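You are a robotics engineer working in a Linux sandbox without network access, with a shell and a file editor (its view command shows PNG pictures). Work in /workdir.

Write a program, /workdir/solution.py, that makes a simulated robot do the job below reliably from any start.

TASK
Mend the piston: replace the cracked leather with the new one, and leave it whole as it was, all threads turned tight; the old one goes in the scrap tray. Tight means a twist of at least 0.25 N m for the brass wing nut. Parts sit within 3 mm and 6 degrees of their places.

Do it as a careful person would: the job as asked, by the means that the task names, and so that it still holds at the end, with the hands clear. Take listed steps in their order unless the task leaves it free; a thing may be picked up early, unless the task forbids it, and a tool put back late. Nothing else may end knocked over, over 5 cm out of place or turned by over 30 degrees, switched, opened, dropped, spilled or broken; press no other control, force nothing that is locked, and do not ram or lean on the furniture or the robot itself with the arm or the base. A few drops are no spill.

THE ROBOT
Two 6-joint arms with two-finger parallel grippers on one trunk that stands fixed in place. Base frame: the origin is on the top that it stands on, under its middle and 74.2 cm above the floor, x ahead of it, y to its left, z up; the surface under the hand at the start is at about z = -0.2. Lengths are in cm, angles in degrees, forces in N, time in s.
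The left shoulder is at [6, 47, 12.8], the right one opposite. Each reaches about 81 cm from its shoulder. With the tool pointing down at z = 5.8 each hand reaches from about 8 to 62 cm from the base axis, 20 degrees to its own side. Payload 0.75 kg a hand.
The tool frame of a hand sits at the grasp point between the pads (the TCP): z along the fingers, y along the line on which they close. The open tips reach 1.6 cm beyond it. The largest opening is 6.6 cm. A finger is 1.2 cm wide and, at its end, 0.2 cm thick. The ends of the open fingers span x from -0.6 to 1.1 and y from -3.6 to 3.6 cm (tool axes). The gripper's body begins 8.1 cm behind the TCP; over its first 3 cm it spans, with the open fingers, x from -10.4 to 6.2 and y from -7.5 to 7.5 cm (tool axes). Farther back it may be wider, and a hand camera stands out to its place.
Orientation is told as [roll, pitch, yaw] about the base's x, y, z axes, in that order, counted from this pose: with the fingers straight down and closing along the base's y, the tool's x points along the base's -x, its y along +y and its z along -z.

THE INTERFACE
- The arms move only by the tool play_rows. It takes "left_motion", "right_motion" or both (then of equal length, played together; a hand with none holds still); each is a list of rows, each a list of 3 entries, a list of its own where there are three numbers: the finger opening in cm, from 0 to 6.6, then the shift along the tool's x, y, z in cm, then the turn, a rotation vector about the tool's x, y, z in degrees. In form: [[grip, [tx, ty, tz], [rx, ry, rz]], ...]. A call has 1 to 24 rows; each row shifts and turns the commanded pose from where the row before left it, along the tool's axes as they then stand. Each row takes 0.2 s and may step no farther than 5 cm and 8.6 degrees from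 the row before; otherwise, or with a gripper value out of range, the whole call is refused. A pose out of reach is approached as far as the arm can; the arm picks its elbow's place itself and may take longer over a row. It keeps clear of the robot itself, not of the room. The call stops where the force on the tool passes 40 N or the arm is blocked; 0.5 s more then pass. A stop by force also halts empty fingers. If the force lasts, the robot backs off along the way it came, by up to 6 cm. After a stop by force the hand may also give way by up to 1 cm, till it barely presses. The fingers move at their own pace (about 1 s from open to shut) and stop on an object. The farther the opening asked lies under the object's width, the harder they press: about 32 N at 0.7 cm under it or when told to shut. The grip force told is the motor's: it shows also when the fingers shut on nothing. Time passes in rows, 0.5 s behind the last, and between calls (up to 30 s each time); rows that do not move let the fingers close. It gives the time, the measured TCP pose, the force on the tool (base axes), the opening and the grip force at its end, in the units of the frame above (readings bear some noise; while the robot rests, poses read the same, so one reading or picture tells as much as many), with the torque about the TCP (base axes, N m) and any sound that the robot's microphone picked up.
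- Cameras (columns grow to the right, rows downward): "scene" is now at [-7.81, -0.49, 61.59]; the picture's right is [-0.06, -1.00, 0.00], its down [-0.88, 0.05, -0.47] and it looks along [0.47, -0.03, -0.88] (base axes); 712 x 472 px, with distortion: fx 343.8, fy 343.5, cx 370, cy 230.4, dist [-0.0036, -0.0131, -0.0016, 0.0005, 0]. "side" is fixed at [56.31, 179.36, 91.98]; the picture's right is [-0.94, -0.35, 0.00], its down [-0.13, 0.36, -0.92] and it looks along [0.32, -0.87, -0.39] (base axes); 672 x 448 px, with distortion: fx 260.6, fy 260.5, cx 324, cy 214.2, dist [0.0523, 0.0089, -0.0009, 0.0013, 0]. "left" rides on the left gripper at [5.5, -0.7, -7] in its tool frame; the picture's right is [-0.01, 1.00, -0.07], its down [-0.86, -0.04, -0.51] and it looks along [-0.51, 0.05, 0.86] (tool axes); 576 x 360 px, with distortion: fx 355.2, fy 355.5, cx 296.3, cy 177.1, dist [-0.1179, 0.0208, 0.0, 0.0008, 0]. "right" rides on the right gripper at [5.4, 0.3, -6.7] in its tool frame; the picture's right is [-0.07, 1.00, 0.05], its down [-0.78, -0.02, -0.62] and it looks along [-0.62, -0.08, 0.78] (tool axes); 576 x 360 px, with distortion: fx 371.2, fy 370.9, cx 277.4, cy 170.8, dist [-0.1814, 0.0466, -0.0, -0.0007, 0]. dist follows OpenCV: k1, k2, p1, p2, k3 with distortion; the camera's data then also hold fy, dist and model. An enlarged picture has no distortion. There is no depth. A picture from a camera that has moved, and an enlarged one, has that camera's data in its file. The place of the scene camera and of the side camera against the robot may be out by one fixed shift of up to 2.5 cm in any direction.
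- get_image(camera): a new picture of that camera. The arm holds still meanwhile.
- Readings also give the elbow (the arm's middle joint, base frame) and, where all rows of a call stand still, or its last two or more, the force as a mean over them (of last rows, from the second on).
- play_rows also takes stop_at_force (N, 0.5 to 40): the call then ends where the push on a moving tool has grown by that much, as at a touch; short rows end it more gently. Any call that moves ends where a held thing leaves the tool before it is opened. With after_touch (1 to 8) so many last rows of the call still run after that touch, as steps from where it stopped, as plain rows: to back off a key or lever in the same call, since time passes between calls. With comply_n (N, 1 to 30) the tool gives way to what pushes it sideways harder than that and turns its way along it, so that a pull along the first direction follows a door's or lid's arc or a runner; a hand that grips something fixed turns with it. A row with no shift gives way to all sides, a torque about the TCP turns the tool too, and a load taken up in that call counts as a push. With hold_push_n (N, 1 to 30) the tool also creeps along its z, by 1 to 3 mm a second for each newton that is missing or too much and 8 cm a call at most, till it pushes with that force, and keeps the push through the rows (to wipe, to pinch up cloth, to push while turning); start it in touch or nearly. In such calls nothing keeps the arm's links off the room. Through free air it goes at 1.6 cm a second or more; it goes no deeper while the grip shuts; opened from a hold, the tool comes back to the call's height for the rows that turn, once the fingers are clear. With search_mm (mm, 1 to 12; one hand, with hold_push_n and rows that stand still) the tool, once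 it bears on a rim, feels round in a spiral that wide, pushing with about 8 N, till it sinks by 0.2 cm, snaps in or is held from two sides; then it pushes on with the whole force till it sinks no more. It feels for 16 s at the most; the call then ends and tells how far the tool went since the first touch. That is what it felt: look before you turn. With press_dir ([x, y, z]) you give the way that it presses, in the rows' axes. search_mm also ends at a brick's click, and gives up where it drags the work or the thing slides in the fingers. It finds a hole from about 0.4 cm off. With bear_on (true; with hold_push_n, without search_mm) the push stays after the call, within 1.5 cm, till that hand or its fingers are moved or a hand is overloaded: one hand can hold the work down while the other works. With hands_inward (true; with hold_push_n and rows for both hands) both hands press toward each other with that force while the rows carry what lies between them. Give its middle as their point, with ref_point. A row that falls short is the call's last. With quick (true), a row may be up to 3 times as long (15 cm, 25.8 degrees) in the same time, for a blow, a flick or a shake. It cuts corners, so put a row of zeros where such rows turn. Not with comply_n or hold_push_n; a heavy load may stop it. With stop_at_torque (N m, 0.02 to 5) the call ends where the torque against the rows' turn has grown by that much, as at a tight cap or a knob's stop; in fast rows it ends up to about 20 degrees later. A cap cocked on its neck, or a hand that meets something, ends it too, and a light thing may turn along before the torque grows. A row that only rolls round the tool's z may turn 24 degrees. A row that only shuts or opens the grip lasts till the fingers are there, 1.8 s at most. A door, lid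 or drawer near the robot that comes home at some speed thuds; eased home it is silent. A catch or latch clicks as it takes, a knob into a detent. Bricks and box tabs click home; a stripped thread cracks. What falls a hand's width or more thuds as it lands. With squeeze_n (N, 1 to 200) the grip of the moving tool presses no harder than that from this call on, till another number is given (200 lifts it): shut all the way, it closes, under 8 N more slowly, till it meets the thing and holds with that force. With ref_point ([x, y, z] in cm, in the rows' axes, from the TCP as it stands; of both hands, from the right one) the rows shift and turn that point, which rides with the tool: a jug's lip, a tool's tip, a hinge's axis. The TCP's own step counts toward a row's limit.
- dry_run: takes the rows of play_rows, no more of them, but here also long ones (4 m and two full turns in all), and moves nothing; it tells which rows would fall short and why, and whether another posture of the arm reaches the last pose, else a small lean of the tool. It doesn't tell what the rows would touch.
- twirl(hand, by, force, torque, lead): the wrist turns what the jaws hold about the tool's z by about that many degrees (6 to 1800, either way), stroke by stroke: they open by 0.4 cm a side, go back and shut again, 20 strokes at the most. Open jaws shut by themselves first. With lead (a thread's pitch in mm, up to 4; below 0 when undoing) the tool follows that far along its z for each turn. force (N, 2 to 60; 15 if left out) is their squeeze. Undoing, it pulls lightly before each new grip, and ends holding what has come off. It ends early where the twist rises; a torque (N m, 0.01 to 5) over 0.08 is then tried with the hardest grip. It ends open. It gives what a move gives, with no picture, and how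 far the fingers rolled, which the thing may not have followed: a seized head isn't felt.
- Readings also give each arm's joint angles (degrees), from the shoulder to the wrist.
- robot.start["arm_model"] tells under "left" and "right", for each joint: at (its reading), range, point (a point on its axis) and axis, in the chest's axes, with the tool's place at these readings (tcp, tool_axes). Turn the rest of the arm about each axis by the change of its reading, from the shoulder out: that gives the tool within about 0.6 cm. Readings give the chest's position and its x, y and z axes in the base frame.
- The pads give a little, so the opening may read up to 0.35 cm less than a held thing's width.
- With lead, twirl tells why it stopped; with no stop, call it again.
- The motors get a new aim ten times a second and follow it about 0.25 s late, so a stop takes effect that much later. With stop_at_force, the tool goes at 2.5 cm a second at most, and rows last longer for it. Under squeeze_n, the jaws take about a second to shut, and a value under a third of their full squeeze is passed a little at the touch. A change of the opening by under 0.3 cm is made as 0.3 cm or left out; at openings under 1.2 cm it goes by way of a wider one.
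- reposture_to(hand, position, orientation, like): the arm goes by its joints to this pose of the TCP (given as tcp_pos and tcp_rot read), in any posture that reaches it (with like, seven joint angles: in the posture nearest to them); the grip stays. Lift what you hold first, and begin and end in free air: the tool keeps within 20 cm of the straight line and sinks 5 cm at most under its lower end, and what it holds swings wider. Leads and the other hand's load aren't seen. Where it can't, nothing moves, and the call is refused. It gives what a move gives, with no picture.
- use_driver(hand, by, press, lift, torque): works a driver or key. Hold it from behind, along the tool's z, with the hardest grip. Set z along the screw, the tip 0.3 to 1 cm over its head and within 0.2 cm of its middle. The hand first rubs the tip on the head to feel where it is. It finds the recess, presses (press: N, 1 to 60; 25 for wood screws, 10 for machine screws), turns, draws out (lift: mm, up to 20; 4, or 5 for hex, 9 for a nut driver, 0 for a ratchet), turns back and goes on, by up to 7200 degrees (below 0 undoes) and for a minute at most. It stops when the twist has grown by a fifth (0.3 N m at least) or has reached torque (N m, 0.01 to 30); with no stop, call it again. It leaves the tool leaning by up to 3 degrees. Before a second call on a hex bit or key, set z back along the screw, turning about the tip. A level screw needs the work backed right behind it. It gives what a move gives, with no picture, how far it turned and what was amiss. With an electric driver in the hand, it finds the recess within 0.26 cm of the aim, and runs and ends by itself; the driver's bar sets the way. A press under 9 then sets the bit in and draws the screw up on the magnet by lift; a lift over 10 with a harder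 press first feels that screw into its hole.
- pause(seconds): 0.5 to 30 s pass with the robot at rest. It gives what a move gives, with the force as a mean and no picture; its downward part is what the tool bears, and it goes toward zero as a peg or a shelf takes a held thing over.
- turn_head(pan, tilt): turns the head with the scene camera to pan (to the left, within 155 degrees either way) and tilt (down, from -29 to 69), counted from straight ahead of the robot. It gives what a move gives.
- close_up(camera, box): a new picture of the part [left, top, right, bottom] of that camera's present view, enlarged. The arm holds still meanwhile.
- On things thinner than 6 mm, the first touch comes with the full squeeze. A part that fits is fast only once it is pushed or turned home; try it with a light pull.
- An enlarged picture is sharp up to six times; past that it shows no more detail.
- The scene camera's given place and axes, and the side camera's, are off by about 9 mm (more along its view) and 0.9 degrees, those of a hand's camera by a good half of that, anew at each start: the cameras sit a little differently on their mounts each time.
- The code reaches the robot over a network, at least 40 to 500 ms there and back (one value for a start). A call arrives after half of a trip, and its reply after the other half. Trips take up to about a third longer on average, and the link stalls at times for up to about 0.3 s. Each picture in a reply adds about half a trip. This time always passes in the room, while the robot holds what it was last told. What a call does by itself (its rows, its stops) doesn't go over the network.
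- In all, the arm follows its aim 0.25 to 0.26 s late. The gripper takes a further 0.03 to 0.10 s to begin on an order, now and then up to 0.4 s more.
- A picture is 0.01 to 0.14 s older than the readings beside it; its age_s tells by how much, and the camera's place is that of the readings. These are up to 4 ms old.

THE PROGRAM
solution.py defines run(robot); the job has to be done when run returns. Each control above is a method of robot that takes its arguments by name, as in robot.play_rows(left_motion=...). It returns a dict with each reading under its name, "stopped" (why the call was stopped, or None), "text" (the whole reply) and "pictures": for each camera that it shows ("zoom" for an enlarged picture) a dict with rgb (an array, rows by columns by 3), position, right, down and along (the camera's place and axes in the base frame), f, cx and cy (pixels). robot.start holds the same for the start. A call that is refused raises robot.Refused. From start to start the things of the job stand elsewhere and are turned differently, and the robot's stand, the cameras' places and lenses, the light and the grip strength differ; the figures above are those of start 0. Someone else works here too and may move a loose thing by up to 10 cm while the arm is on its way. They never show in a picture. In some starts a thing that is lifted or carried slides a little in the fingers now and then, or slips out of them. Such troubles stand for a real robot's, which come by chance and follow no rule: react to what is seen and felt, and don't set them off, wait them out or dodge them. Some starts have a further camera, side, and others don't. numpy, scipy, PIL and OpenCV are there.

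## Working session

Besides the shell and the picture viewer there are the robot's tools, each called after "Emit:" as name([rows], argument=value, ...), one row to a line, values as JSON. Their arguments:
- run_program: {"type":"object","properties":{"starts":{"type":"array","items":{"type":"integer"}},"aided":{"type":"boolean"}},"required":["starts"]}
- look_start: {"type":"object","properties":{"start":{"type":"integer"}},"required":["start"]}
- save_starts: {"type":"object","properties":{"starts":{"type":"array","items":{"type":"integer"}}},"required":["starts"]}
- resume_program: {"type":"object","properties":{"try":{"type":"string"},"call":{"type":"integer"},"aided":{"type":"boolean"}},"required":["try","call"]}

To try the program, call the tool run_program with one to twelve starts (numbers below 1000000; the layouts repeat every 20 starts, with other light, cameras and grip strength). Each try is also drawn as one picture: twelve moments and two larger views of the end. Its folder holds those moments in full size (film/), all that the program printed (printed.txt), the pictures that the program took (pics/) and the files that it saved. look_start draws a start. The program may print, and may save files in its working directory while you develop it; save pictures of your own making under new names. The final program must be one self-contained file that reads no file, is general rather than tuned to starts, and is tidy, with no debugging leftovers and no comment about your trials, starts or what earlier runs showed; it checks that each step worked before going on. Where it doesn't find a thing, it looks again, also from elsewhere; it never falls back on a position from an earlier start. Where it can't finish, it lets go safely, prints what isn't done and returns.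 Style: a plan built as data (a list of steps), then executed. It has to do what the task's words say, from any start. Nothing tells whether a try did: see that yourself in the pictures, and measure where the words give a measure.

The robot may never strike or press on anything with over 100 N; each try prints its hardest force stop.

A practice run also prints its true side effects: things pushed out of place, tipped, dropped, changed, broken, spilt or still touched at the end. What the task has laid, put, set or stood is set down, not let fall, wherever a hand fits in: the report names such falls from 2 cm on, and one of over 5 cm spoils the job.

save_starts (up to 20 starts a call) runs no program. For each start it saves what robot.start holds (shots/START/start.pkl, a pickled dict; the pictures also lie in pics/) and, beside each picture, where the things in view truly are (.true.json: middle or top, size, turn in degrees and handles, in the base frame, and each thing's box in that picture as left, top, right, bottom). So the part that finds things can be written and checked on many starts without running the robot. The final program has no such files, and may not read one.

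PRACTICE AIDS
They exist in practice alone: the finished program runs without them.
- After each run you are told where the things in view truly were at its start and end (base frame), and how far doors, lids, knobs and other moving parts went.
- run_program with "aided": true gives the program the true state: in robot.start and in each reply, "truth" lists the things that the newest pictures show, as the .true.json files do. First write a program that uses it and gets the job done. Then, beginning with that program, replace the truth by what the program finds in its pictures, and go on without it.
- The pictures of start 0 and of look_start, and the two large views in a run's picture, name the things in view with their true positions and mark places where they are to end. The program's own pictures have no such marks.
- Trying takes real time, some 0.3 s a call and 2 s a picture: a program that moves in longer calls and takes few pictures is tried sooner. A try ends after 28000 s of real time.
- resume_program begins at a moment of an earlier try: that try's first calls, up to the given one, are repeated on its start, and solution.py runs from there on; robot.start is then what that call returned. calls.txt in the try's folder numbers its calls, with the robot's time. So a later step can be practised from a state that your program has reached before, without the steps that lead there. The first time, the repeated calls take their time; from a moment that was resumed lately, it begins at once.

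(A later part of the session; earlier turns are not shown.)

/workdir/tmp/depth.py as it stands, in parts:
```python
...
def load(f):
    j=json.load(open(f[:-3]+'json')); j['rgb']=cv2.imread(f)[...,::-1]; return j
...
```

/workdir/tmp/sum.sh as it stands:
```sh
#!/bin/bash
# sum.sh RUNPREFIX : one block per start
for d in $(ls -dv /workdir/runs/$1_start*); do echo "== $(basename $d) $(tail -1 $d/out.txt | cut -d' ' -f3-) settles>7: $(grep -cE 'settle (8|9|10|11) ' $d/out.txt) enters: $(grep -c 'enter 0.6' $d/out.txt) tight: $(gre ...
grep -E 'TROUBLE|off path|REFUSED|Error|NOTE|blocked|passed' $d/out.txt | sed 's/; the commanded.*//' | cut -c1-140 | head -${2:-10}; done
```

Emit:
run_program(starts=[61,62,63,64,65,66,67,68,69,70,71,72], aided=true)

```text
start 61: the program ran to its end; ended at 906 s after 407 calls; force stops 0; side effects: none; picture: runs/043_start61/film.png
truly, at the start (base frame, cm): new leather middle [44.2, 0.8, 0.8], turned 174.0 degrees; brass follower middle [31.6, 0.1, 9.7], turned -92.0 degrees; red rubber valve middle [31.6, 0.1, 11.6], turned -92.0 degrees; steel valve guard middle [31.6, 0.1, 13.1], turned -92.0 degrees; white spacer middle [31.6, 0.1, 14.4], turned -92.0 degrees; brass wing nut middle [31.6, 0.1, 16.4], turned -92.0 degrees; cracked leather middle [31.6, 0.1, 8.8], turned -92.0 degrees; scrap tray top [30.3, -24.1, 0.3], turned -93.0 degrees; scrap tray middle [30.3, -24.1, 1.4], turned -93.0 degrees
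truly, at the end (base frame, cm): new leather middle [31.6, 0.0, 8.8], turned 163.0 degrees; brass follower middle [31.6, 0.1, 9.7], turned -94.0 degrees; red rubber valve middle [31.6, 0.1, 11.7], turned -97.0 degrees; steel valve guard middle [31.6, 0.1, 13.1], turned -107.0 degrees; white spacer middle [31.5, 0.2, 14.4], turned -95.0 degrees; brass wing nut middle [31.6, 0.1, 16.4], turned -21.0 degrees; cracked leather middle [29.7, -23.3, 1.2], turned -124.0 degrees; scrap tray top [30.3, -24.1, 0.3], turned -93.0 degrees; scrap tray middle [30.3, -24.1, 1.4], turned -93.0 degrees
put on the new leather: the new leather is not where it was
put on the steel valve guard: the steel valve guard is not where it was
put on the steel valve guard: stopped in row 5 (left hand): the held thing left the tool; the commanded pose is now the measured one
The piston is mended.

start 62: the program ran to its end; ended at 710 s after 366 calls; force stops 0; side effects: none; picture: runs/043_start62/film.png
truly, at the start (base frame, cm): new leather middle [23.1, 16.7, 0.1], turned 23.0 degrees; brass follower middle [28.2, 5.5, 7.9], turned -95.0 degrees; red rubber valve middle [28.2, 5.5, 9.6], turned -95.0 degrees; steel valve guard middle [28.2, 5.5, 10.9], turned -95.0 degrees; white spacer middle [28.2, 5.5, 12.0], turned -95.0 degrees; brass wing nut middle [28.2, 5.5, 13.7], turned -95.0 degrees; cracked leather middle [28.2, 5.5, 7.1], turned -95.0 degrees; scrap tray top [27.2, -14.9, -0.2], turned -99.0 degrees; piston leaflet middle [48.1, 12.9, 11.8], turned -97.0 degrees; scrap tray middle [27.2, -14.9, 0.8], turned -99.0 degrees
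truly, at the end (base frame, cm): new leather middle [28.2, 5.4, 7.1], turned 6.0 degrees; brass follower middle [28.3, 5.4, 7.9], turned -96.0 degrees; red rubber valve middle [28.2, 5.5, 9.6], turned -97.0 degrees; steel valve guard middle [28.2, 5.4, 10.9], turned -96.0 degrees; white spacer middle [28.2, 5.4, 12.0], turned -96.0 degrees; brass wing nut middle [28.2, 5.5, 13.7], turned 42.0 degrees; cracked leather middle [27.0, -14.2, 0.5], turned -150.0 degrees; scrap tray top [27.2, -14.9, -0.2], turned -99.0 degrees; scrap tray middle [27.2, -14.9, 0.8], turned -99.0 degrees; piston leaflet middle [48.1, 12.9, 11.8], turned -97.0 degrees
put on the steel valve guard: the steel valve guard is not where it was
The piston is mended.

start 63: the program ran to its end; ended at 665 s after 346 calls; force stops 0; side effects: none; picture: runs/043_start63/film.png
truly, at the start (base frame, cm): new leather middle [9.0, -9.3, 0.7], turned -129.0 degrees; brass follower middle [20.5, 0.6, 8.8], turned -92.0 degrees; red rubber valve middle [20.5, 0.6, 10.6], turned -92.0 degrees; steel valve guard middle [20.5, 0.6, 11.9], turned -92.0 degrees; white spacer middle [20.5, 0.6, 13.1], turned -92.0 degrees; brass wing nut middle [20.5, 0.6, 14.9], turned -92.0 degrees; cracked leather middle [20.5, 0.6, 8.0], turned -92.0 degrees; scrap tray top [20.8, -19.2, 0.3], turned -91.0 degrees; scrap tray middle [20.8, -19.2, 1.4], turned -91.0 degrees; piston leaflet middle [46.2, -0.8, 12.3], turned -110.0 degrees
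truly, at the end (base frame, cm): new leather middle [20.5, 0.7, 8.0], turned -142.0 degrees; brass follower middle [20.5, 0.6, 8.8], turned -92.0 degrees; red rubber valve middle [20.5, 0.6, 10.6], turned -93.0 degrees; steel valve guard middle [20.5, 0.6, 11.9], turned -92.0 degrees; white spacer middle [20.5, 0.6, 13.1], turned -92.0 degrees; brass wing nut middle [20.5, 0.6, 14.9], turned -71.0 degrees; cracked leather middle [21.2, -19.0, 1.1], turned -103.0 degrees; scrap tray top [20.8, -19.2, 0.3], turned -91.0 degrees; scrap tray middle [20.8, -19.2, 1.4], turned -91.0 degrees; piston leaflet middle [46.2, -0.8, 12.3], turned -110.0 degrees
The piston is mended.

start 64: the program ran to its end; ended at 703 s after 380 calls; force stops 0; side effects: none; picture: runs/043_start64/film.png
truly, at the start (base frame, cm): new leather middle [33.3, 20.5, 0.3], turned 4.0 degrees; brass follower middle [28.3, 2.9, 8.8], turned -96.0 degrees; red rubber valve middle [28.3, 2.9, 10.7], turned -96.0 degrees; steel valve guard middle [28.3, 2.9, 12.1], turned -96.0 degrees; white spacer middle [28.3, 2.9, 13.3], turned -96.0 degrees; brass wing nut middle [28.3, 2.9, 15.2], turned -96.0 degrees; cracked leather middle [28.3, 2.9, 8.0], turned -96.0 degrees; scrap tray top [26.6, -16.6, -0.1], turned -96.0 degrees; scrap tray middle [26.6, -16.6, 0.9], turned -96.0 degrees; piston leaflet middle [46.4, -0.9, 11.9], turned -100.0 degrees
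truly, at the end (base frame, cm): new leather middle [28.3, 2.8, 8.0], turned -6.0 degrees; brass follower middle [28.3, 2.8, 8.8], turned -97.0 degrees; red rubber valve middle [28.4, 2.8, 10.7], turned -100.0 degrees; steel valve guard middle [28.3, 2.8, 12.1], turned -98.0 degrees; white spacer middle [28.3, 2.9, 13.4], turned -98.0 degrees; brass wing nut middle [28.3, 2.9, 15.2], turned -58.0 degrees; cracked leather middle [27.0, -16.2, 0.8], turned -122.0 degrees; scrap tray top [26.6, -16.6, -0.1], turned -96.0 degrees; scrap tray middle [26.6, -16.6, 0.9], turned -96.0 degrees; piston leaflet middle [46.4, -0.9, 11.9], turned -100.0 degrees
put on the new leather: the new leather is not where it was
The piston is mended.

start 65: the program ran to its end; ended at 805 s after 385 calls; force stops 0; side effects: none; picture: runs/043_start65/film.png
truly, at the start (base frame, cm): new leather middle [17.7, -1.2, 0.8], turned 180.0 degrees; brass follower middle [25.1, -2.0, 9.4], turned -93.0 degrees; red rubber valve middle [25.1, -2.0, 11.3], turned -93.0 degrees; steel valve guard middle [25.1, -2.0, 12.7], turned -93.0 degrees; white spacer middle [25.1, -2.0, 14.0], turned -93.0 degrees; brass wing nut middle [25.1, -2.0, 15.8], turned -93.0 degrees; cracked leather middle [25.1, -2.0, 8.6], turned -93.0 degrees; scrap tray top [26.1, -22.2, 0.4], turned -101.0 degrees; scrap tray middle [26.1, -22.2, 1.3], turned -101.0 degrees
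truly, at the end (base frame, cm): new leather middle [25.1, -1.9, 8.6], turned -144.0 degrees; brass follower middle [25.1, -2.0, 9.4], turned -92.0 degrees; red rubber valve middle [25.1, -1.9, 11.3], turned -92.0 degrees; steel valve guard middle [25.1, -2.0, 12.7], turned -93.0 degrees; white spacer middle [25.1, -2.0, 14.0], turned -93.0 degrees; brass wing nut middle [25.1, -2.0, 15.8], turned 90.0 degrees; cracked leather middle [26.0, -21.5, 1.2], turned -109.0 degrees; scrap tray top [26.1, -22.2, 0.4], turned -101.0 degrees; scrap tray middle [26.1, -22.2, 1.3], turned -101.0 degrees
The piston is mended.

start 66: the program ran to its end; ended at 782 s after 370 calls; force stops 0; side effects: none; picture: runs/043_start66/film.png
truly, at the start (base frame, cm): new leather middle [37.6, -0.3, 0.3], turned -121.0 degrees; brass follower middle [24.9, -4.7, 9.1], turned -95.0 degrees; red rubber valve middle [24.9, -4.7, 11.0], turned -95.0 degrees; steel valve guard middle [24.9, -4.7, 12.4], turned -95.0 degrees; white spacer middle [24.9, -4.7, 13.7], turned -95.0 degrees; brass wing nut middle [24.9, -4.7, 15.6], turned -95.0 degrees; cracked leather middle [24.9, -4.7, 8.2], turned -95.0 degrees; scrap tray top [14.0, 3.7, -0.1], turned 175.0 degrees; scrap tray middle [14.0, 3.7, 0.9], turned 175.0 degrees; piston leaflet middle [52.9, -17.2, 13.8], turned -94.0 degrees
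truly, at the end (base frame, cm): new leather middle [25.0, -4.7, 8.2], turned -112.0 degrees; brass follower middle [24.9, -4.7, 9.1], turned -95.0 degrees; red rubber valve middle [24.9, -4.7, 11.0], turned -96.0 degrees; steel valve guard middle [24.9, -4.7, 12.4], turned -95.0 degrees; white spacer middle [24.9, -4.7, 13.7], turned -95.0 degrees; brass wing nut middle [24.9, -4.7, 15.6], turned 65.0 degrees; cracked leather middle [14.4, 3.7, 0.7], turned -82.0 degrees; scrap tray top [14.0, 3.7, -0.1], turned 175.0 degrees; scrap tray middle [14.0, 3.7, 0.9], turned 175.0 degrees; piston leaflet middle [52.9, -17.2, 13.8], turned -94.0 degrees
put the cracked leather in the tray: the cracked leather is not where it was
The piston is mended.

start 67: the program ran to its end; ended at 810 s after 409 calls; force stops 0; side effects: none; picture: runs/043_start67/film.png
truly, at the start (base frame, cm): new leather middle [8.9, 11.0, 0.0], turned -85.0 degrees; brass follower middle [24.1, 3.1, 7.8], turned -92.0 degrees; red rubber valve middle [24.1, 3.1, 9.6], turned -92.0 degrees; steel valve guard middle [24.1, 3.1, 10.8], turned -92.0 degrees; white spacer middle [24.1, 3.1, 12.0], turned -92.0 degrees; brass wing nut middle [24.1, 3.1, 13.7], turned -92.0 degrees; cracked leather middle [24.1, 3.1, 7.1], turned -92.0 degrees; scrap tray top [24.0, -17.0, -0.4], turned -89.0 degrees; piston leaflet middle [45.5, 9.8, 11.9], turned -77.0 degrees; scrap tray middle [24.0, -17.0, 0.6], turned -89.0 degrees
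truly, at the end (base frame, cm): new leather middle [24.0, 3.2, 7.1], turned -102.0 degrees; brass follower middle [24.0, 3.0, 7.8], turned -102.0 degrees; red rubber valve middle [24.0, 3.0, 9.6], turned -104.0 degrees; steel valve guard middle [24.0, 3.1, 10.9], turned -93.0 degrees; white spacer middle [24.0, 3.1, 12.0], turned -93.0 degrees; brass wing nut middle [24.1, 3.1, 13.7], turned -53.0 degrees; cracked leather middle [23.7, -16.4, 0.4], turned -134.0 degrees; scrap tray top [24.0, -17.0, -0.4], turned -89.0 degrees; scrap tray middle [24.0, -17.0, 0.6], turned -89.0 degrees; piston leaflet middle [45.5, 9.8, 11.9], turned -77.0 degrees
The piston is mended.

start 68: the program ran to its end; ended at 873 s after 395 calls; force stops 0; side effects: none; picture: runs/043_start68/film.png
truly, at the start (base frame, cm): new leather middle [14.6, -3.1, 0.4], turned 137.0 degrees; brass follower middle [26.7, 3.0, 9.3], turned -92.0 degrees; red rubber valve middle [26.7, 3.0, 11.3], turned -92.0 degrees; steel valve guard middle [26.7, 3.0, 12.7], turned -92.0 degrees; white spacer middle [26.7, 3.0, 14.1], turned -92.0 degrees; brass wing nut middle [26.7, 3.0, 16.0], turned -92.0 degrees; cracked leather middle [26.7, 3.0, 8.5], turned -92.0 degrees; scrap tray top [26.1, -20.8, 0.0], turned -94.0 degrees; scrap tray middle [26.1, -20.8, 1.0], turned -94.0 degrees; piston leaflet middle [44.6, 10.2, 12.2], turned -87.0 degrees
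truly, at the end (base frame, cm): new leather middle [26.6, 2.9, 8.5], turned 126.0 degrees; brass follower middle [26.6, 2.9, 9.3], turned -97.0 degrees; red rubber valve middle [26.6, 2.9, 11.3], turned -95.0 degrees; steel valve guard middle [26.6, 2.9, 12.7], turned -94.0 degrees; white spacer middle [26.6, 3.0, 14.1], turned -93.0 degrees; brass wing nut middle [26.7, 3.0, 16.0], turned -10.0 degrees; cracked leather middle [26.7, -20.7, 0.8], turned -108.0 degrees; scrap tray top [26.1, -20.8, 0.0], turned -94.0 degrees; scrap tray middle [26.1, -20.8, 1.0], turned -94.0 degrees; piston leaflet middle [44.6, 10.2, 12.2], turned -87.0 degrees
The piston is mended.

start 69: the program ran to its end; ended at 912 s after 401 calls; force stops 0; side effects: none; picture: runs/043_start69/film.png
truly, at the start (base frame, cm): new leather middle [26.2, 18.2, 0.7], turned -103.0 degrees; brass follower middle [25.3, -0.9, 8.8], turned -84.0 degrees; red rubber valve middle [25.3, -0.9, 10.6], turned -84.0 degrees; steel valve guard middle [25.3, -0.9, 11.9], turned -84.0 degrees; white spacer middle [25.3, -0.9, 13.1], turned -84.0 degrees; brass wing nut middle [25.3, -0.9, 14.9], turned -84.0 degrees; cracked leather middle [25.3, -0.9, 8.0], turned -84.0 degrees; scrap tray top [29.2, -21.0, 0.3], turned -78.0 degrees; scrap tray middle [29.2, -21.0, 1.2], turned -78.0 degrees; piston leaflet middle [53.7, 15.2, 12.8], turned -70.0 degrees
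truly, at the end (base frame, cm): new leather middle [25.3, -1.0, 8.0], turned -116.0 degrees; brass follower middle [25.3, -0.9, 8.8], turned -78.0 degrees; red rubber valve middle [25.2, -0.9, 10.6], turned -79.0 degrees; steel valve guard middle [25.3, -0.9, 11.9], turned -78.0 degrees; white spacer middle [25.3, -1.0, 13.1], turned -82.0 degrees; brass wing nut middle [25.3, -0.9, 14.9], turned 81.0 degrees; cracked leather middle [28.9, -21.0, 1.1], turned -102.0 degrees; scrap tray top [29.2, -21.0, 0.3], turned -78.0 degrees; scrap tray middle [29.2, -21.0, 1.2], turned -78.0 degrees; piston leaflet middle [53.7, 15.2, 12.8], turned -70.0 degrees
The piston is mended.

start 70: the program ran to its end; ended at 723 s after 330 calls; force stops 0; side effects: none; picture: runs/043_start70/film.png
truly, at the start (base frame, cm): new leather middle [19.6, 4.0, 0.0], turned -173.0 degrees; brass follower middle [30.6, 6.0, 8.6], turned -94.0 degrees; red rubber valve middle [30.6, 6.0, 10.5], turned -94.0 degrees; steel valve guard middle [30.6, 6.0, 11.9], turned -94.0 degrees; white spacer middle [30.6, 6.0, 13.2], turned -94.0 degrees; brass wing nut middle [30.6, 6.0, 15.0], turned -94.0 degrees; cracked leather middle [30.6, 6.0, 7.8], turned -94.0 degrees; scrap tray top [29.4, -17.0, -0.4], turned -84.0 degrees; scrap tray middle [29.4, -17.0, 0.6], turned -84.0 degrees; piston leaflet middle [50.7, 14.9, 12.4], turned -105.0 degrees
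truly, at the end (base frame, cm): new leather middle [30.6, 6.0, 7.8], turned -160.0 degrees; brass follower middle [30.6, 6.0, 8.6], turned -95.0 degrees; red rubber valve middle [30.6, 6.0, 10.5], turned -95.0 degrees; steel valve guard middle [30.6, 6.0, 11.9], turned -95.0 degrees; white spacer middle [30.6, 6.0, 13.2], turned -96.0 degrees; brass wing nut middle [30.6, 6.0, 15.0], turned -34.0 degrees; cracked leather middle [29.1, -16.2, 0.4], turned -153.0 degrees; scrap tray top [29.4, -17.0, -0.4], turned -84.0 degrees; scrap tray middle [29.4, -17.0, 0.6], turned -84.0 degrees; piston leaflet middle [50.7, 14.9, 12.4], turned -105.0 degrees
The piston is mended.

start 71: the program ran to its end; ended at 704 s after 352 calls; force stops 0; side effects: none; picture: runs/043_start71/film.png
truly, at the start (base frame, cm): new leather middle [11.5, 11.5, 0.1], turned -171.0 degrees; brass follower middle [18.1, -6.0, 9.0], turned -96.0 degrees; red rubber valve middle [18.1, -6.0, 11.0], turned -96.0 degrees; steel valve guard middle [18.1, -6.0, 12.4], turned -96.0 degrees; white spacer middle [18.1, -6.0, 13.8], turned -96.0 degrees; brass wing nut middle [18.1, -6.0, 15.7], turned -96.0 degrees; cracked leather middle [18.1, -6.0, 8.1], turned -96.0 degrees; scrap tray top [16.2, -29.3, -0.4], turned -109.0 degrees; scrap tray middle [16.2, -29.3, 0.5], turned -109.0 degrees
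truly, at the end (base frame, cm): new leather middle [18.1, -5.9, 8.1], turned 178.0 degrees; brass follower middle [18.0, -5.9, 9.0], turned -97.0 degrees; red rubber valve middle [18.0, -5.9, 11.0], turned -98.0 degrees; steel valve guard middle [18.0, -5.9, 12.4], turned -100.0 degrees; white spacer middle [18.1, -5.9, 13.8], turned -98.0 degrees; brass wing nut middle [18.1, -6.0, 15.7], turned -82.0 degrees; cracked leather middle [16.4, -28.7, 0.5], turned -48.0 degrees; scrap tray top [16.2, -29.3, -0.4], turned -109.0 degrees; scrap tray middle [16.2, -29.3, 0.5], turned -109.0 degrees; piston leaflet middle [38.7, 0.7, 11.7], turned -98.0 degrees
The piston is mended.

start 72: the program ran to its end; ended at 775 s after 391 calls; force stops 0; side effects: none; picture: runs/043_start72/film.png
truly, at the start (base frame, cm): new leather middle [18.1, -12.4, -0.1], turned 129.0 degrees; brass follower middle [25.9, -1.7, 8.6], turned -83.0 degrees; red rubber valve middle [25.9, -1.7, 10.6], turned -83.0 degrees; steel valve guard middle [25.9, -1.7, 12.0], turned -83.0 degrees; white spacer middle [25.9, -1.7, 13.3], turned -83.0 degrees; brass wing nut middle [25.9, -1.7, 15.2], turned -83.0 degrees; cracked leather middle [25.9, -1.7, 7.8], turned -83.0 degrees; scrap tray top [27.4, -24.9, -0.5], turned -73.0 degrees; scrap tray middle [27.4, -24.9, 0.5], turned -73.0 degrees; piston leaflet middle [52.4, -5.0, 13.4], turned -89.0 degrees
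truly, at the end (base frame, cm): new leather middle [26.0, -1.6, 7.8], turned 125.0 degrees; brass follower middle [25.9, -1.6, 8.6], turned -83.0 degrees; red rubber valve middle [25.9, -1.7, 10.6], turned -78.0 degrees; steel valve guard middle [25.9, -1.7, 12.0], turned -79.0 degrees; white spacer middle [25.9, -1.7, 13.3], turned -82.0 degrees; brass wing nut middle [25.9, -1.7, 15.2], turned 34.0 degrees; cracked leather middle [27.2, -24.4, 0.3], turned -102.0 degrees; scrap tray top [27.4, -24.9, -0.5], turned -73.0 degrees; scrap tray middle [27.4, -24.9, 0.5], turned -73.0 degrees; piston leaflet middle [52.4, -5.0, 13.4], turned -89.0 degrees
The piston is mended.
```

```bash
cd /workdir; bash tmp/sum.sh 043; grep -h clinging runs/043_*/out.txt; cat tmp/yaws.py; cat tmp/o.sh
```

```text
== 043_start61 calls 408 pics 111 clock 903.5 cpu 141.856 settles>7: 0 enters: 6 tight: 15.5 0.48 0.4
[183] TROUBLE the new leather is not where it was
[260] TROUBLE the steel valve guard is not where it was
[273] TROUBLE stopped in row 5 (left hand): the held thing left the tool
== 043_start62 calls 367 pics 87 clock 707.9 cpu 46.182 settles>7: 0 enters: 6 tight: 20.5 0.47 0.46
[229] TROUBLE the steel valve guard is not where it was
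== 043_start63 calls 347 pics 80 clock 663.3 cpu 41.964 settles>7: 0 enters: 8 tight: 20.5 0.47 0.4
== 043_start64 calls 381 pics 102 clock 697.4 cpu 59.111 settles>7: 1 enters: 6 tight: 10.5 0.47 0.4
[182] TROUBLE the new leather is not where it was
== 043_start65 calls 386 pics 87 clock 803.1 cpu 46.328 settles>7: 0 enters: 6 tight: 13.0 0.49 0.41
== 043_start66 calls 371 pics 93 clock 779.6 cpu 53.019 settles>7: 0 enters: 11 tight: 10.5 0.46 0.41
[170] TROUBLE the cracked leather is not where it was
== 043_start67 calls 410 pics 87 clock 807.7 cpu 53.86 settles>7: 0 enters: 6 tight: 28.0 0.46 0.42
== 043_start68 calls 396 pics 89 clock 871.0 cpu 47.59 settles>7: 1 enters: 8 tight: 13.0 0.46 0.43
== 043_start69 calls 402 pics 97 clock 903.5 cpu 50.528 settles>7: 0 enters: 7 tight: 28.0 0.49 0.41
== 043_start70 calls 331 pics 81 clock 720.6 cpu 46.43 settles>7: 0 enters: 7 tight: 8.0 0.5 0.39
== 043_start71 calls 353 pics 82 clock 701.9 cpu 47.339 settles>7: 0 enters: 6 tight: 10.5 0.49 0.46
== 043_start72 calls 392 pics 86 clock 773.0 cpu 47.186 settles>7: 0 enters: 7 tight: 10.5 0.48 0.42
[156]   clinging 0.147 [31.6, 0.1, 8.8]
[150]   clinging 0.169 [28.2, 5.5, 7.1]
[138]   clinging 0.161 [20.5, 0.6, 8.0]
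[146]   clinging 0.127 [28.3, 2.9, 8.0]
[171]   clinging 0.061 [25.1, -2.0, 8.6]
[151]   clinging 0.112 [25.0, -4.7, 8.2]
[179]   clinging 0.094 [24.0, 3.1, 7.1]
[167]   clinging 0.136 [26.7, 3.0, 8.5]
[161]   clinging 0.097 [25.3, -0.9, 8.0]
[142]   clinging 0.176 [30.6, 6.0, 7.8]
[158]   clinging 0.152 [18.1, -6.0, 8.1]
[167]   clinging 0.112 [25.9, -1.7, 7.8]
import sys,glob,pickle,re
for pre in sys.argv[1:]:
  for d in sorted(glob.glob(f'/workdir/runs/{pre}*')):
    L=pickle.load(open(d+'/log.pkl','rb'))
    steps={int(m[2]):int(m[1]) for m in re.finditer(r'\[(\d+)\] STEP (\d+)',open(d+'/out.txt').read())}
    def y(i,name='brass follower'):
        for j in range(i,-1,-1):
            for o in L[j][2].get('truth') or []:
                if o['name']==name: return o['yaw']
    y0=y(steps[4]); w=lambda a:int((a+30)%60-30)
    t=[int(m[1]) for m in re.finditer(r'\[(\d+)\] tight',open(d+'/out.txt').read())]
    print(d[14:],[w(y(steps[k])-y0) for k in (8,12,13,14,15) if k in steps],w(y(t[0])-y0) if t else None,w(y(len(L)-1)-y0))
#!/bin/bash
# o.sh RUN from to [grep-args]
f=$(ls -d /workdir/runs/*$1 2>/dev/null | tail -1)/out.txt; [ "$1" = r ] && f=/workdir/tmp/replay/out.txt
a=$2; b=$3; shift 3
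awk -v a=$a -v b=$b '{if(match($0,/^\[[0-9]+\]/)) n=substr($0,2,RLENGTH-2)+0; if(n>=a&&n<=b)print}' $f | sed "s/'name': '[a-z ]*', //; s/'size.*'yaw'//; s/  */ /g; s/\[ /[/g; s/'foot_top_z'//" | grep "${@:-.}" | cut -c1-170
```

```bash
cd /workdir && python tmp/yaws.py 043; bash tmp/o.sh 043_start67 170 250 | grep -v "free\|travel" | head -70
```

```text
043_start61 [-1, -1, -1, -1, -1] -1 -2
043_start62 [0, -1, -1, -1, -1] -1 -1
043_start63 [0, 0, 0, 0, 0] 0 0
043_start64 [0, -1, -1, -1, -1] -1 -1
043_start65 [0, 1, 1, 1, 1] 1 1
043_start66 [0, 0, 0, 0, 0] 0 0
043_start67 [0, -11, -10, -10, -10] -10 -10
043_start68 [0, -6, -5, -5, -5] -5 -5
043_start69 [0, 5, 6, 6, 6] 6 6
043_start70 [0, -1, -1, -1, -1] -1 -1
043_start71 [0, 0, 0, 0, 0] 0 -1
043_start72 [0, 0, 0, 0, 0] 0 0
[171] lying red rubber valve 0.65 [0.04 0.03 0.05] -0.088 tilt 0.574 0
[171] STEP 8 take_out_of brass follower cracked leather 337.1
[171] grasp left 0 0.0 4.2
[173] rod 0.556 701 [0.06 0.08 -0.02 0.03 0.02 0.23]
[174] settle 0 [0.47 -0.14 -0.58 0.28 -0.21 -0.07]
[176] gripped brass follower 1.877 [-0.02 -0.02 1.49] 18.4
[177] lifted [0.01 -0.03 18. ] w 3.54 F [0.4, -3.6, -1.7] T -0.03 spin 3 t 353.4
[179] hold 0.651 [-0.01 -0.01 -0.15 0.46 -0.31 -0.38] 0.999 tips in part [-0.01 0.01 1.64] tilt 0.643 0 1
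[179] clinging 0.094 [24.0, 3.1, 7.1]
[181] hold 0.662 [-0. -0.01 -0.01 -0.06 -0.03 0.03] 0.999 tips in part [-0. 0.01 1.65] tilt 0.166 1 1
[182] STOPPED play_rows stopped in row 11 (left hand): the force on the tool changed by as much as was asked; the commanded pose now lies on the row's line, as far along 
[182] down 0.30 [5.34 27.17 1.7 ] w 3.54 F [-0.4, 1.0, -2.2] T 0.04 spin 3 t 363.1
[186] lying brass follower 0.664 [0.01 -0.01 0.14] 0.094 tilt 0.375 0
[186] STEP 9 scrap cracked leather 366.9
[186] grasp right 0 0.0 13.492
[190] rod 0.581 519 [-0.14 0.07 -0.07 0.01 -0.16 0.06]
[192] settle 1 [0.01 0.2 -0.35 0.16 0.03 -0.21]
[194] settle 1 [0.3 -0.02 0.98 0.4 -0.12 -0.08]
[195] gripped cracked leather 2.778 [-0.01 -0.05 0.47] 18.8
[196] lifted [0.08 -0.05 17.33] w 5.24 F [-2.7, -8.3, -3.2] T 0.0 spin -3 t 388.1
[198] hold 0.626 [0.02 0. -0.08 -0.22 -0.47 -0.01] 0.999 tips in part [-0. -0. 0.55] tilt 0.515 0 1
[199] STOPPED play_rows stopped in row 12 (right hand): the force on the tool changed by as much as was asked; the commanded pose now lies on the row's line, as far along
[199] down 0.35 [24.78 -17.51 1.06] w 5.24 F [0.4, 0.6, 7.1] T 0.01 spin 12 t 396.8
[203] shade 37.0 109.5 0.338
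[203] lying cracked leather 0.623 [0.01 0.01 0.15] 0.598 tilt 0.175 0
[205] leaflet 0.323 [36.16 10.24 -1.21] 12.0
[205] tray 0.476 [24.03 -17.23 -1.21] 90.849 [13.98 10.95 1.99]
[206] shade 36.0 114.0 0.316
[206] search cracked leather 0.62 [23.24 -16.36 -0.7 ] [23.7, -16.4, 0.4] tilt 0.532
[206] STEP 10 mount new leather 403.6
[206] grasp right 6 0.0 6.627
[208] faces new leather [(145, 0.82), (41, 0.45), (-53, 0.09), (7, 0.34)] 0
[208] shade 135.5 125.5 1.08
[208] lying new leather 0.816 [-0.07 -0.25 -0.54] -0.313 tilt 0.031 0
[209] settle 0 [-0.16 -0.38 -0.29 0.02 0.16 -0.17]
[210] settle 0 [0.02 -0.27 -0.6 0.04 0.15 0.03]
[211] gripped new leather 2.757 [0. -0.08 0.4 ] 19.2
[214] hold 0.614 [-0.03 -0.01 -0.08 -0.12 -0.3 -0.08] 1.0 tips in part [-0.05 0.01 0.48] tilt 0.165 0 1
[214] rod 0.653 199 [-0.09 0.06 -0.02 -0.01 -0.17 -0.3 ]
[215] settle 1 [-0.17 -0.62 -0.07 0.45 0.18 -0.05]
[216] enter 0.6 -0.01 [0.01 0.06] [-0.02 0.08 15.46] w 5.2 F [0.5, 1.0, -0.5] T -0.02 spin -3 t 426.0
[217] enter 1.2 -0.13 [-0.04 -0.01] [-0.09 0.02 14.7 ] w 5.2 F [-0.8, -0.6, -3.6] T 0.02 spin -2 t 428.1
[218] seated 0.15 [0.03 0.03 7.86] w 5.19 F [1.7, 3.6, 11.0] T -0.04 spin -3 t 432.6
[221] rod 0.67 428 [-0.03 0.06 0. 0.14 -0.3 -0.37]
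[221] on rod new leather 0.764 [0.01 0.01 0.04 -0.17 -0.1 -0. ]
[221] STEP 11 mount brass follower 436.0
[221] grasp left 0 0.0 14.2
[225] lying brass follower 0.671 [-0.02 0.05 0.08] 0.179 tilt 0.05 0
[226] settle 0 [-0.16 -0.67 0.48 0.15 0.1 0.07]
[227] gripped brass follower 1.871 [-0.02 -0.12 1.61] 19.1
[230] hold 0.646 [-0.01 0.01 -0.14 0.8 0.59 -0.3 ] 0.999 tips in part [-0.01 -0.1 1.75] tilt 1.249 0 1
[230] rod 0.592 310 [0.14 0.13 0.02 -0.1 0.11 0.23]
[235] settle 5 [-0.42 -0.58 -0.53 0.44 -0.01 -0.03]
[236] enter 0.6 0.10 [0.04 0. ] [-0.13 -0.06 16.92] w 3.52 F [0.1, 1.2, -3.0] T -0.01 spin 1 t 462.0
[237] enter 1.2 -0.19 [0.03 0.04] [-0.12 -0.1 15.98] w 3.51 F [1.2, -1.8, -1.0] T 0.03 spin 1 t 464.3
[238] seated 0.05 [-0.16 -0.11 9.51] w 3.4 F [2.3, -3.9, 5.4] T -0.03 spin 1 t 468.5
[241] rod 0.499 699 [0.1 0.1 0.08 -0.11 -0.11 0.3 ]
[241] on rod brass follower 0.719 [-0.03 -0.03 0.11 0.74 -0.8 48.82]
[241] STEP 12 mount red rubber valve 472.1
[241] grasp left 0 0.0 0.133
[243] lying red rubber valve 0.623 [-0.05 0. 0.04] -0.048 tilt 0.534 0
[247] settle 3 [-0.67 -0.01 0.26 -0.07 -0.34 -0.04]
[248] gripped red rubber valve 0.981 [-0.08 -0. 0.55] 1.2
```

```bash
cd /workdir && cat > tmp/yw.py <<'E'
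import sys,pickle
L=pickle.load(open(f'/workdir/runs/{sys.argv[1]}/log.pkl','rb'))
prev=None
for i,(n,k,r) in enumerate(L):
    for o in r.get('truth') or []:
        if o['name']==sys.argv[2] and 'centre' in o:
            s=(o['centre'],o['yaw'],o.get('tilt'))
            if s!=prev: print(i,n,s)
            prev=s
E
python tmp/yw.py 043_start67 "brass follower"; echo; python tmp/yw.py 043_start68 "brass follower"; echo;  python tmp/yw.py 043_start69 "brass follower"; for s in 61 62 63 64 65 66 67 68 69 70 71 72; do grep -A40 "STEP 11" runs/043_start$s/out.txt | grep -m1 seated; done
```

```text
0 start ([24.1, 3.1, 7.8], -92.0, 0)
177 play_rows ([24.1, 3.2, 15.8], -92.0, 0)
178 play_rows ([5.4, 25.2, 4.1], -117.0, 0)
180 play_rows ([5.5, 25.1, 4.3], -116.0, 1)
182 play_rows ([5.5, 25.3, 0.3], -118.0, 0)
228 play_rows ([5.5, 25.3, 4.3], -118.0, 0)
229 play_rows ([24.1, 3.1, 15.7], -92.0, 0)
231 play_rows ([24.0, 3.3, 15.4], -92.0, 1)
232 play_rows ([23.9, 3.3, 15.4], -92.0, 1)
234 play_rows ([23.9, 3.2, 15.5], -92.0, 1)
235 play_rows ([23.9, 3.2, 15.6], -92.0, 1)
236 play_rows ([24.0, 3.2, 14.8], -94.0, 5)
237 play_rows ([24.0, 3.2, 13.9], -95.0, 7)
238 play_rows ([24.1, 3.1, 7.8], -103.0, 1)
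239 play_rows ([24.1, 3.1, 7.8], -103.0, 0)
257 play_rows ([24.0, 3.0, 7.8], -102.0, 0)

0 start ([26.7, 3.0, 9.3], -92.0, 0)
139 play_rows ([26.7, 2.9, 9.3], -92.0, 0)
163 play_rows ([26.7, 3.0, 9.3], -92.0, 0)
165 play_rows ([26.8, 2.9, 18.6], -92.0, 1)
166 play_rows ([6.2, 17.9, 4.7], -116.0, 1)
167 get_image ([6.2, 18.0, 4.7], -116.0, 1)
170 play_rows ([6.1, 17.8, 0.8], -117.0, 0)
215 play_rows ([6.1, 17.8, 0.9], -117.0, 0)
216 play_rows ([6.1, 18.0, 4.6], -117.0, 0)
217 play_rows ([26.7, 3.1, 18.2], -92.0, 1)
219 play_rows ([26.6, 3.0, 18.2], -92.0, 1)
220 play_rows ([26.6, 3.0, 16.6], -92.0, 1)
221 play_rows ([26.6, 3.0, 16.2], -92.0, 2)
222 play_rows ([26.6, 2.9, 9.3], -98.0, 0)
247 play_rows ([26.6, 2.9, 9.3], -97.0, 0)

0 start ([25.3, -0.9, 8.8], -84.0, 0)
159 play_rows ([25.3, -1.0, 17.4], -84.0, 0)
160 play_rows ([16.9, -27.0, 4.9], -89.0, 1)
162 play_rows ([39.2, -33.1, 4.8], -128.0, 1)
164 play_rows ([39.3, -33.0, 1.1], -127.0, 0)
222 play_rows ([39.2, -32.9, 1.1], -126.0, 0)
223 play_rows ([39.1, -32.9, 4.7], -126.0, 0)
224 play_rows ([25.2, -1.0, 16.9], -83.0, 0)
226 play_rows ([25.2, -1.0, 16.9], -83.0, 2)
227 play_rows ([25.3, -1.2, 16.9], -83.0, 2)
228 play_rows ([25.3, -1.2, 16.2], -83.0, 2)
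229 play_rows ([25.2, -1.0, 15.5], -79.0, 6)
230 play_rows ([25.3, -0.9, 9.0], -79.0, 3)
231 play_rows ([25.3, -0.9, 8.8], -79.0, 0)
252 play_rows ([25.3, -0.9, 8.8], -78.0, 0)
[235]     seated 0.19 [-0.07 -0.01  9.57] w 3.84 F [2.5, -2.7, 9.7] T 0.09 spin -6 t 563.5
[210]     seated 0.08 [-0.1  -0.15  9.38] w 3.36 F [4.1, -2.9, 9.7] T -0.03 spin 0 t 415.9
[200]     seated -0.02 [-0.16 -0.08  9.25] w 3.68 F [1.9, -5.2, 8.2] T 0.02 spin 1 t 386.9
[222]     seated 0.12 [-0.05 -0.1   9.47] w 3.67 F [0.6, 2.0, 4.7] T 0.0 spin -3 t 418.2
[225]     seated 0.12 [ 0.21 -0.    9.47] w 3.89 F [1.2, 2.1, 8.8] T 0.01 spin 0 t 470.2
[212]     seated 0.07 [ 0.   -0.04  9.44] w 3.97 F [1.3, 1.1, 4.9] T -0.02 spin -2 t 445.4
[238]     seated 0.05 [-0.16 -0.11  9.51] w 3.4 F [2.3, -3.9, 5.4] T -0.03 spin 1 t 468.5
[222]     seated 0.16 [-0.04 -0.04  9.48] w 3.89 F [0.6, 0.7, 2.4] T 0.02 spin -1 t 494.5
[230]     seated 0.17 [ 0.27 -0.16  9.4 ] w 3.5 F [2.8, 8.1, 1.4] T -0.01 spin 4 t 525.8
[194]     seated 0.11 [-0.06 -0.07  9.37] w 3.71 F [1.2, -1.2, 8.9] T -0.01 spin -3 t 428.2
[209]     seated 0.06 [ 0.02 -0.    9.37] w 4.02 F [0.3, 1.5, 10.8] T 0.03 spin 2 t 416.8
[229]     seated 0.09 [-0.05  0.05  9.36] w 3.77 F [0.6, 3.0, 9.7] T 0.0 spin 4 t 450.2
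```

```bash
cd /workdir && cat tmp/slips.py; grep -l "left the tool\|not in the fingers" runs/*/out.txt runs/*/printed.txt 2>/dev/null | cut -d/ -f2 | sort -u | tr '\n' ' '; python tmp/yw.py 043_start61 "steel valve guard"; bash tmp/o.sh 043_start61 258 300 | grep -v "free\|travel" | head -60
```

```text
import sys,glob,pickle
for pre in sys.argv[1:]:
  for d in sorted(glob.glob(f'/workdir/runs/{pre}_start*')):
    try: L=pickle.load(open(d+'/log.pkl','rb'))
    except Exception: continue
    out=open(d+'/out.txt').read().splitlines()
    for i,(n,k,r) in enumerate(L):
        if 'left the tool' in str(r.get('stopped')):
            h='left' if 'left_motion' in k else 'right'
            g=[l for l in out if 'gripped' in l and int(l[1:l.index(']')])<=i][-1]
            gi=int(g[1:g.index(']')]); name=' '.join(w for w in g.split()[2:5] if w.isalpha())
            after=None
            for j in range(i,min(i+14,len(L))):
                for o in L[j][2].get('truth') or []:
                    if o['name']==name and 'centre' in o and (after is None or j<i+6): after=(o['centre'],o['tilt'])
            print(d[14:],i,name,'row',r['stopped'].split()[3],'/',len(k[h+'_motion']),'dt',round(r['clock']-L[gi][2]['clock'],1),'from',L[gi][2][h+'_tcp_pos'],'at',r[h+'_tcp_pos'],'w',r[h+'_width'],r.get('heard'),'->',after)
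006_start13 008_start13 009_start0 009_start13 012_start2 015_start1 019_start13 019_start14 020_start13 021_start21 021_start26 021_start34 021_start41 022_start23 024_start43 024_start47 024_start49 043_start61 043_start62 0 start ([31.6, 0.1, 13.1], -92.0, 0)
129 play_rows ([31.6, 0.1, 18.2], -93.0, 0)
130 play_rows ([24.5, 14.8, 4.4], -91.0, 0)
132 play_rows ([24.5, 14.6, 0.7], -94.0, 0)
259 play_rows ([31.2, 20.2, 0.7], -92.0, 0)
260 get_image ([32.0, 20.9, 0.7], -92.0, 0)
273 play_rows ([31.9, 21.1, 0.7], -92.0, 0)
286 play_rows ([31.8, 21.2, 0.7], -91.0, 0)
287 play_rows ([31.7, 21.3, 4.6], -91.0, 0)
288 play_rows ([31.5, 0.4, 18.1], -108.0, 0)
290 play_rows ([31.5, 0.3, 18.1], -108.0, 1)
291 play_rows ([31.6, 0.1, 17.8], -108.0, 2)
292 play_rows ([31.6, 0.3, 17.9], -108.0, 1)
293 play_rows ([31.5, 0.2, 17.7], -108.0, 2)
294 play_rows ([31.4, 0.4, 17.8], -108.0, 2)
295 play_rows ([31.6, 0.2, 17.8], -108.0, 2)
296 play_rows ([31.5, 0.2, 16.8], -108.0, 2)
297 play_rows ([31.5, 0.2, 16.4], -108.0, 2)
298 play_rows ([31.5, 0.1, 13.1], -107.0, 0)
315 play_rows ([31.5, 0.2, 13.1], -107.0, 1)
316 play_rows ([31.6, 0.1, 13.1], -107.0, 0)
[258] rod 0.571 219 [-0.07 0.04 -0.03 -0.13 0.03 -0.06]
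[258] on rod red rubber valve 0.715 [0.06 -0.03 0.05 0.07 -0.69 0. ]
[258] STEP 13 mount steel valve guard 607.2
[258] grasp left 6 0.0 7.263
[260] lying steel valve guard 0.052 [-0.03 -2.64 0.09] 0.013 tilt 0.01 0
[260] TROUBLE the steel valve guard is not where it was
[264] leaflet 0.34 [53.65 12.65 -0.37] -14.0
[264] tray 0.516 [30.6 -24.22 -0.37] 86.262 [13.32 12.12 2.1 ]
[265] shade 35.0 100.5 0.348
[265] search cracked leather 0.612 [29.55 -23.34 0.14] [29.7, -23.3, 1.2] tilt 0.279
[266] search steel valve guard 0.784 [32.29 20.92 -0.51] [32.0, 20.9, 0.7] tilt 0.066
[267] search white spacer 0.816 [35.2 13.29 -0.38] [35.1, 13.4, 0.5] tilt 0.18
[268] search brass wing nut 0.714 [18.5 4.24 -0.31] [18.5, 4.2, 1.3] tilt 0.239
[268] grasp left 6 0.0 7.263
[270] lying steel valve guard 0.723 [-0.2 0.16 0.09] -0.04 tilt 0.057 0
[271] settle 0 [-0.74 -0.13 -0.39 0.06 0.27 0.25]
[272] gripped steel valve guard 2.071 [-0.08 0. 0.54] 18.3
[273] STOPPED play_rows stopped in row 5 (left hand): the held thing left the tool; the commanded pose is now the measured one
[273] TROUBLE stopped in row 5 (left hand): the held thing left the tool; the commanded pose is now the measured one
[278] leaflet 0.339 [53.65 12.65 -0.37] -14.0
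[278] tray 0.512 [30.63 -24.25 -0.37] 86.415 [13.41 12.14 2.06]
[279] shade 36.0 101.5 0.355
[279] search cracked leather 0.627 [29.54 -23.33 0.15] [29.7, -23.3, 1.2] tilt 0.293
[280] faces steel valve guard [(62, 0.79), (26, 0.5), (14, 0.38)] 0
[280] search steel valve guard 0.791 [32.11 21.09 -0.5 ] [31.9, 21.1, 0.7] tilt 0.027
[281] search white spacer 0.815 [35.19 13.29 -0.38] [35.1, 13.4, 0.5] tilt 0.176
[282] search brass wing nut 0.71 [18.5 4.24 -0.31] [18.5, 4.2, 1.3] tilt 0.277
[282] grasp left 6 0.0 7.263
[284] faces steel valve guard [(54, 0.74), (-16, 0.16), (11, 0.36)] 0
[284] lying steel valve guard 0.741 [-0.17 0.14 0.08] -0.047 tilt 0.304 0
[285] settle 0 [0.15 -0.04 0.7 0.15 -0.11 0.12]
[286] gripped steel valve guard 2.071 [-0.02 0.06 0.61] 18.5
[289] hold 0.744 [-0.11 -0. -0. -0.04 1.61 -0. ] 0.999 tips in part [0.04 -0. 0.61] tilt 1.654 0 1
[289] rod 0.558 153 [-0.02 0.03 0.04 0.12 0.16 0.25]
[295] settle 6 [-0.17 -0.83 -0.98 -0.33 -0.61 0.08]
[296] enter 0.6 -0.09 [0.02 -0.05] [-0.07 0.01 15.53] w 4.42 F [1.6, -5.2, 0.6] T 0.0 spin -1 t 671.7
[297] enter 1.2 0.09 [0.01 -0.05] [-0.06 0.02 15.14] w 4.42 F [3.6, -5.7, 2.0] T 0.02 spin -1 t 674.0
[298] seated 0.17 [-0.08 0. 12.04] w 4.42 F [-1.6, 1.1, 4.4] T 0.02 spin -1 t 677.7
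```

```bash
cd /workdir && python tmp/slips.py 006 008 009 012 015 016 019 020 021 043 2>&1 | cut -c1-220; grep -n "left the tool" runs/043_start62/out.txt | cut -c1-200; cat runs/024_start49/printed.txt
```

```text
006_start13 135 tip row 5 / 6 dt 10.2 from [18.82, 7.51, 16.97] at [18.75, 8.15, 17.98] w 0.0 None -> None
008_start13 179 tip row 5 / 6 dt 11.8 from [18.46, 7.65, 16.53] at [19.27, 7.92, 17.88] w 0.0 None -> None
015_start1 104 brass wing nut row 20 / 21 dt 13.2 from [31.44, 0.35, 18.17] at [18.36, -3.78, 7.02] w 0.0 thud -> ([18.4, -4.0, 1.3], 0)
019_start13 264 brass follower row 2 / 2 dt 31.7 from [39.03, 32.81, 3.07] at [8.58, 23.17, 1.91] w 1.77 None -> ([18.8, 8.3, 8.9], 0)
019_start14 155 red rubber valve row 8 / 17 dt 3.2 from [27.9, 3.21, 13.5] at [27.83, 3.41, 16.89] w 1.01 None -> ([27.5, 3.0, 11.7], 0)
019_start14 257 brass follower row 2 / 2 dt 37.3 from [27.87, 32.91, 3.36] at [36.71, 24.36, 2.32] w 2.02 None -> ([27.5, 2.9, 9.7], 0)
020_start13 4  row 2 / 2 dt 0.0 from [8.56, 23.13, 1.83] at [8.56, 23.13, 1.83] w 2.07 None -> None
020_start13 100  row 5 / 5 dt 2.1 from [8.26, 22.47, 1.38] at [8.37, 22.5, 5.42] w 2.09 None -> None
021_start21 213 red rubber valve row 5 / 6 dt 2.0 from [9.45, -4.38, 2.48] at [9.44, -4.48, 6.38] w 1.94 None -> ([9.9, -4.9, 0.6], 0)
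021_start21 229 red rubber valve row 1 / 5 dt 0.6 from [9.48, -4.31, 2.39] at [9.46, -4.36, 2.39] w 1.97 None -> ([20.1, -31.0, 24.4], 1)
021_start26 143 red rubber valve row 16 / 16 dt 9.3 from [25.56, -5.41, 12.43] at [29.93, -27.68, 5.54] w 0.0 None -> ([29.6, -27.2, 0.2], 0)
021_start34 163 brass follower row 19 / 23 dt 5.6 from [27.9, 3.27, 12.03] at [27.94, 3.33, 20.31] w 0.0 None -> ([27.5, 3.0, 9.7], 0)
021_start34 238 red rubber valve row 6 / 6 dt 2.9 from [36.61, 24.48, 2.18] at [36.67, 24.38, 6.43] w 2.11 None -> ([36.4, 24.3, 0.5], 0)
021_start41 152 brass follower row 12 / 19 dt 10.4 from [31.82, 0.63, 12.33] at [31.91, 23.93, 17.46] w 0.0 None -> ([29.6, 24.9, 1.2], 0)
043_start61 273 steel valve guard row 5 / 6 dt 1.7 from [32.16, 21.33, 2.1] at [31.98, 21.41, 6.06] w 2.66 None -> ([31.9, 21.1, 0.7], 0)
043_start62 89 brass wing nut row 3 / 8 dt 6.7 from [28.43, 6.13, 15.29] at [28.62, 6.16, 16.75] w 0.0 None -> ([28.2, 5.5, 14.5], 0)
115:[89] STOPPED play_rows stopped in row 3 (left hand): the held thing left the tool; the commanded pose is now the measured one
take off the steel valve guard: stopped in row 17 (right hand): the held thing left the tool; the commanded pose is now the measured one
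The piston is mended.
```

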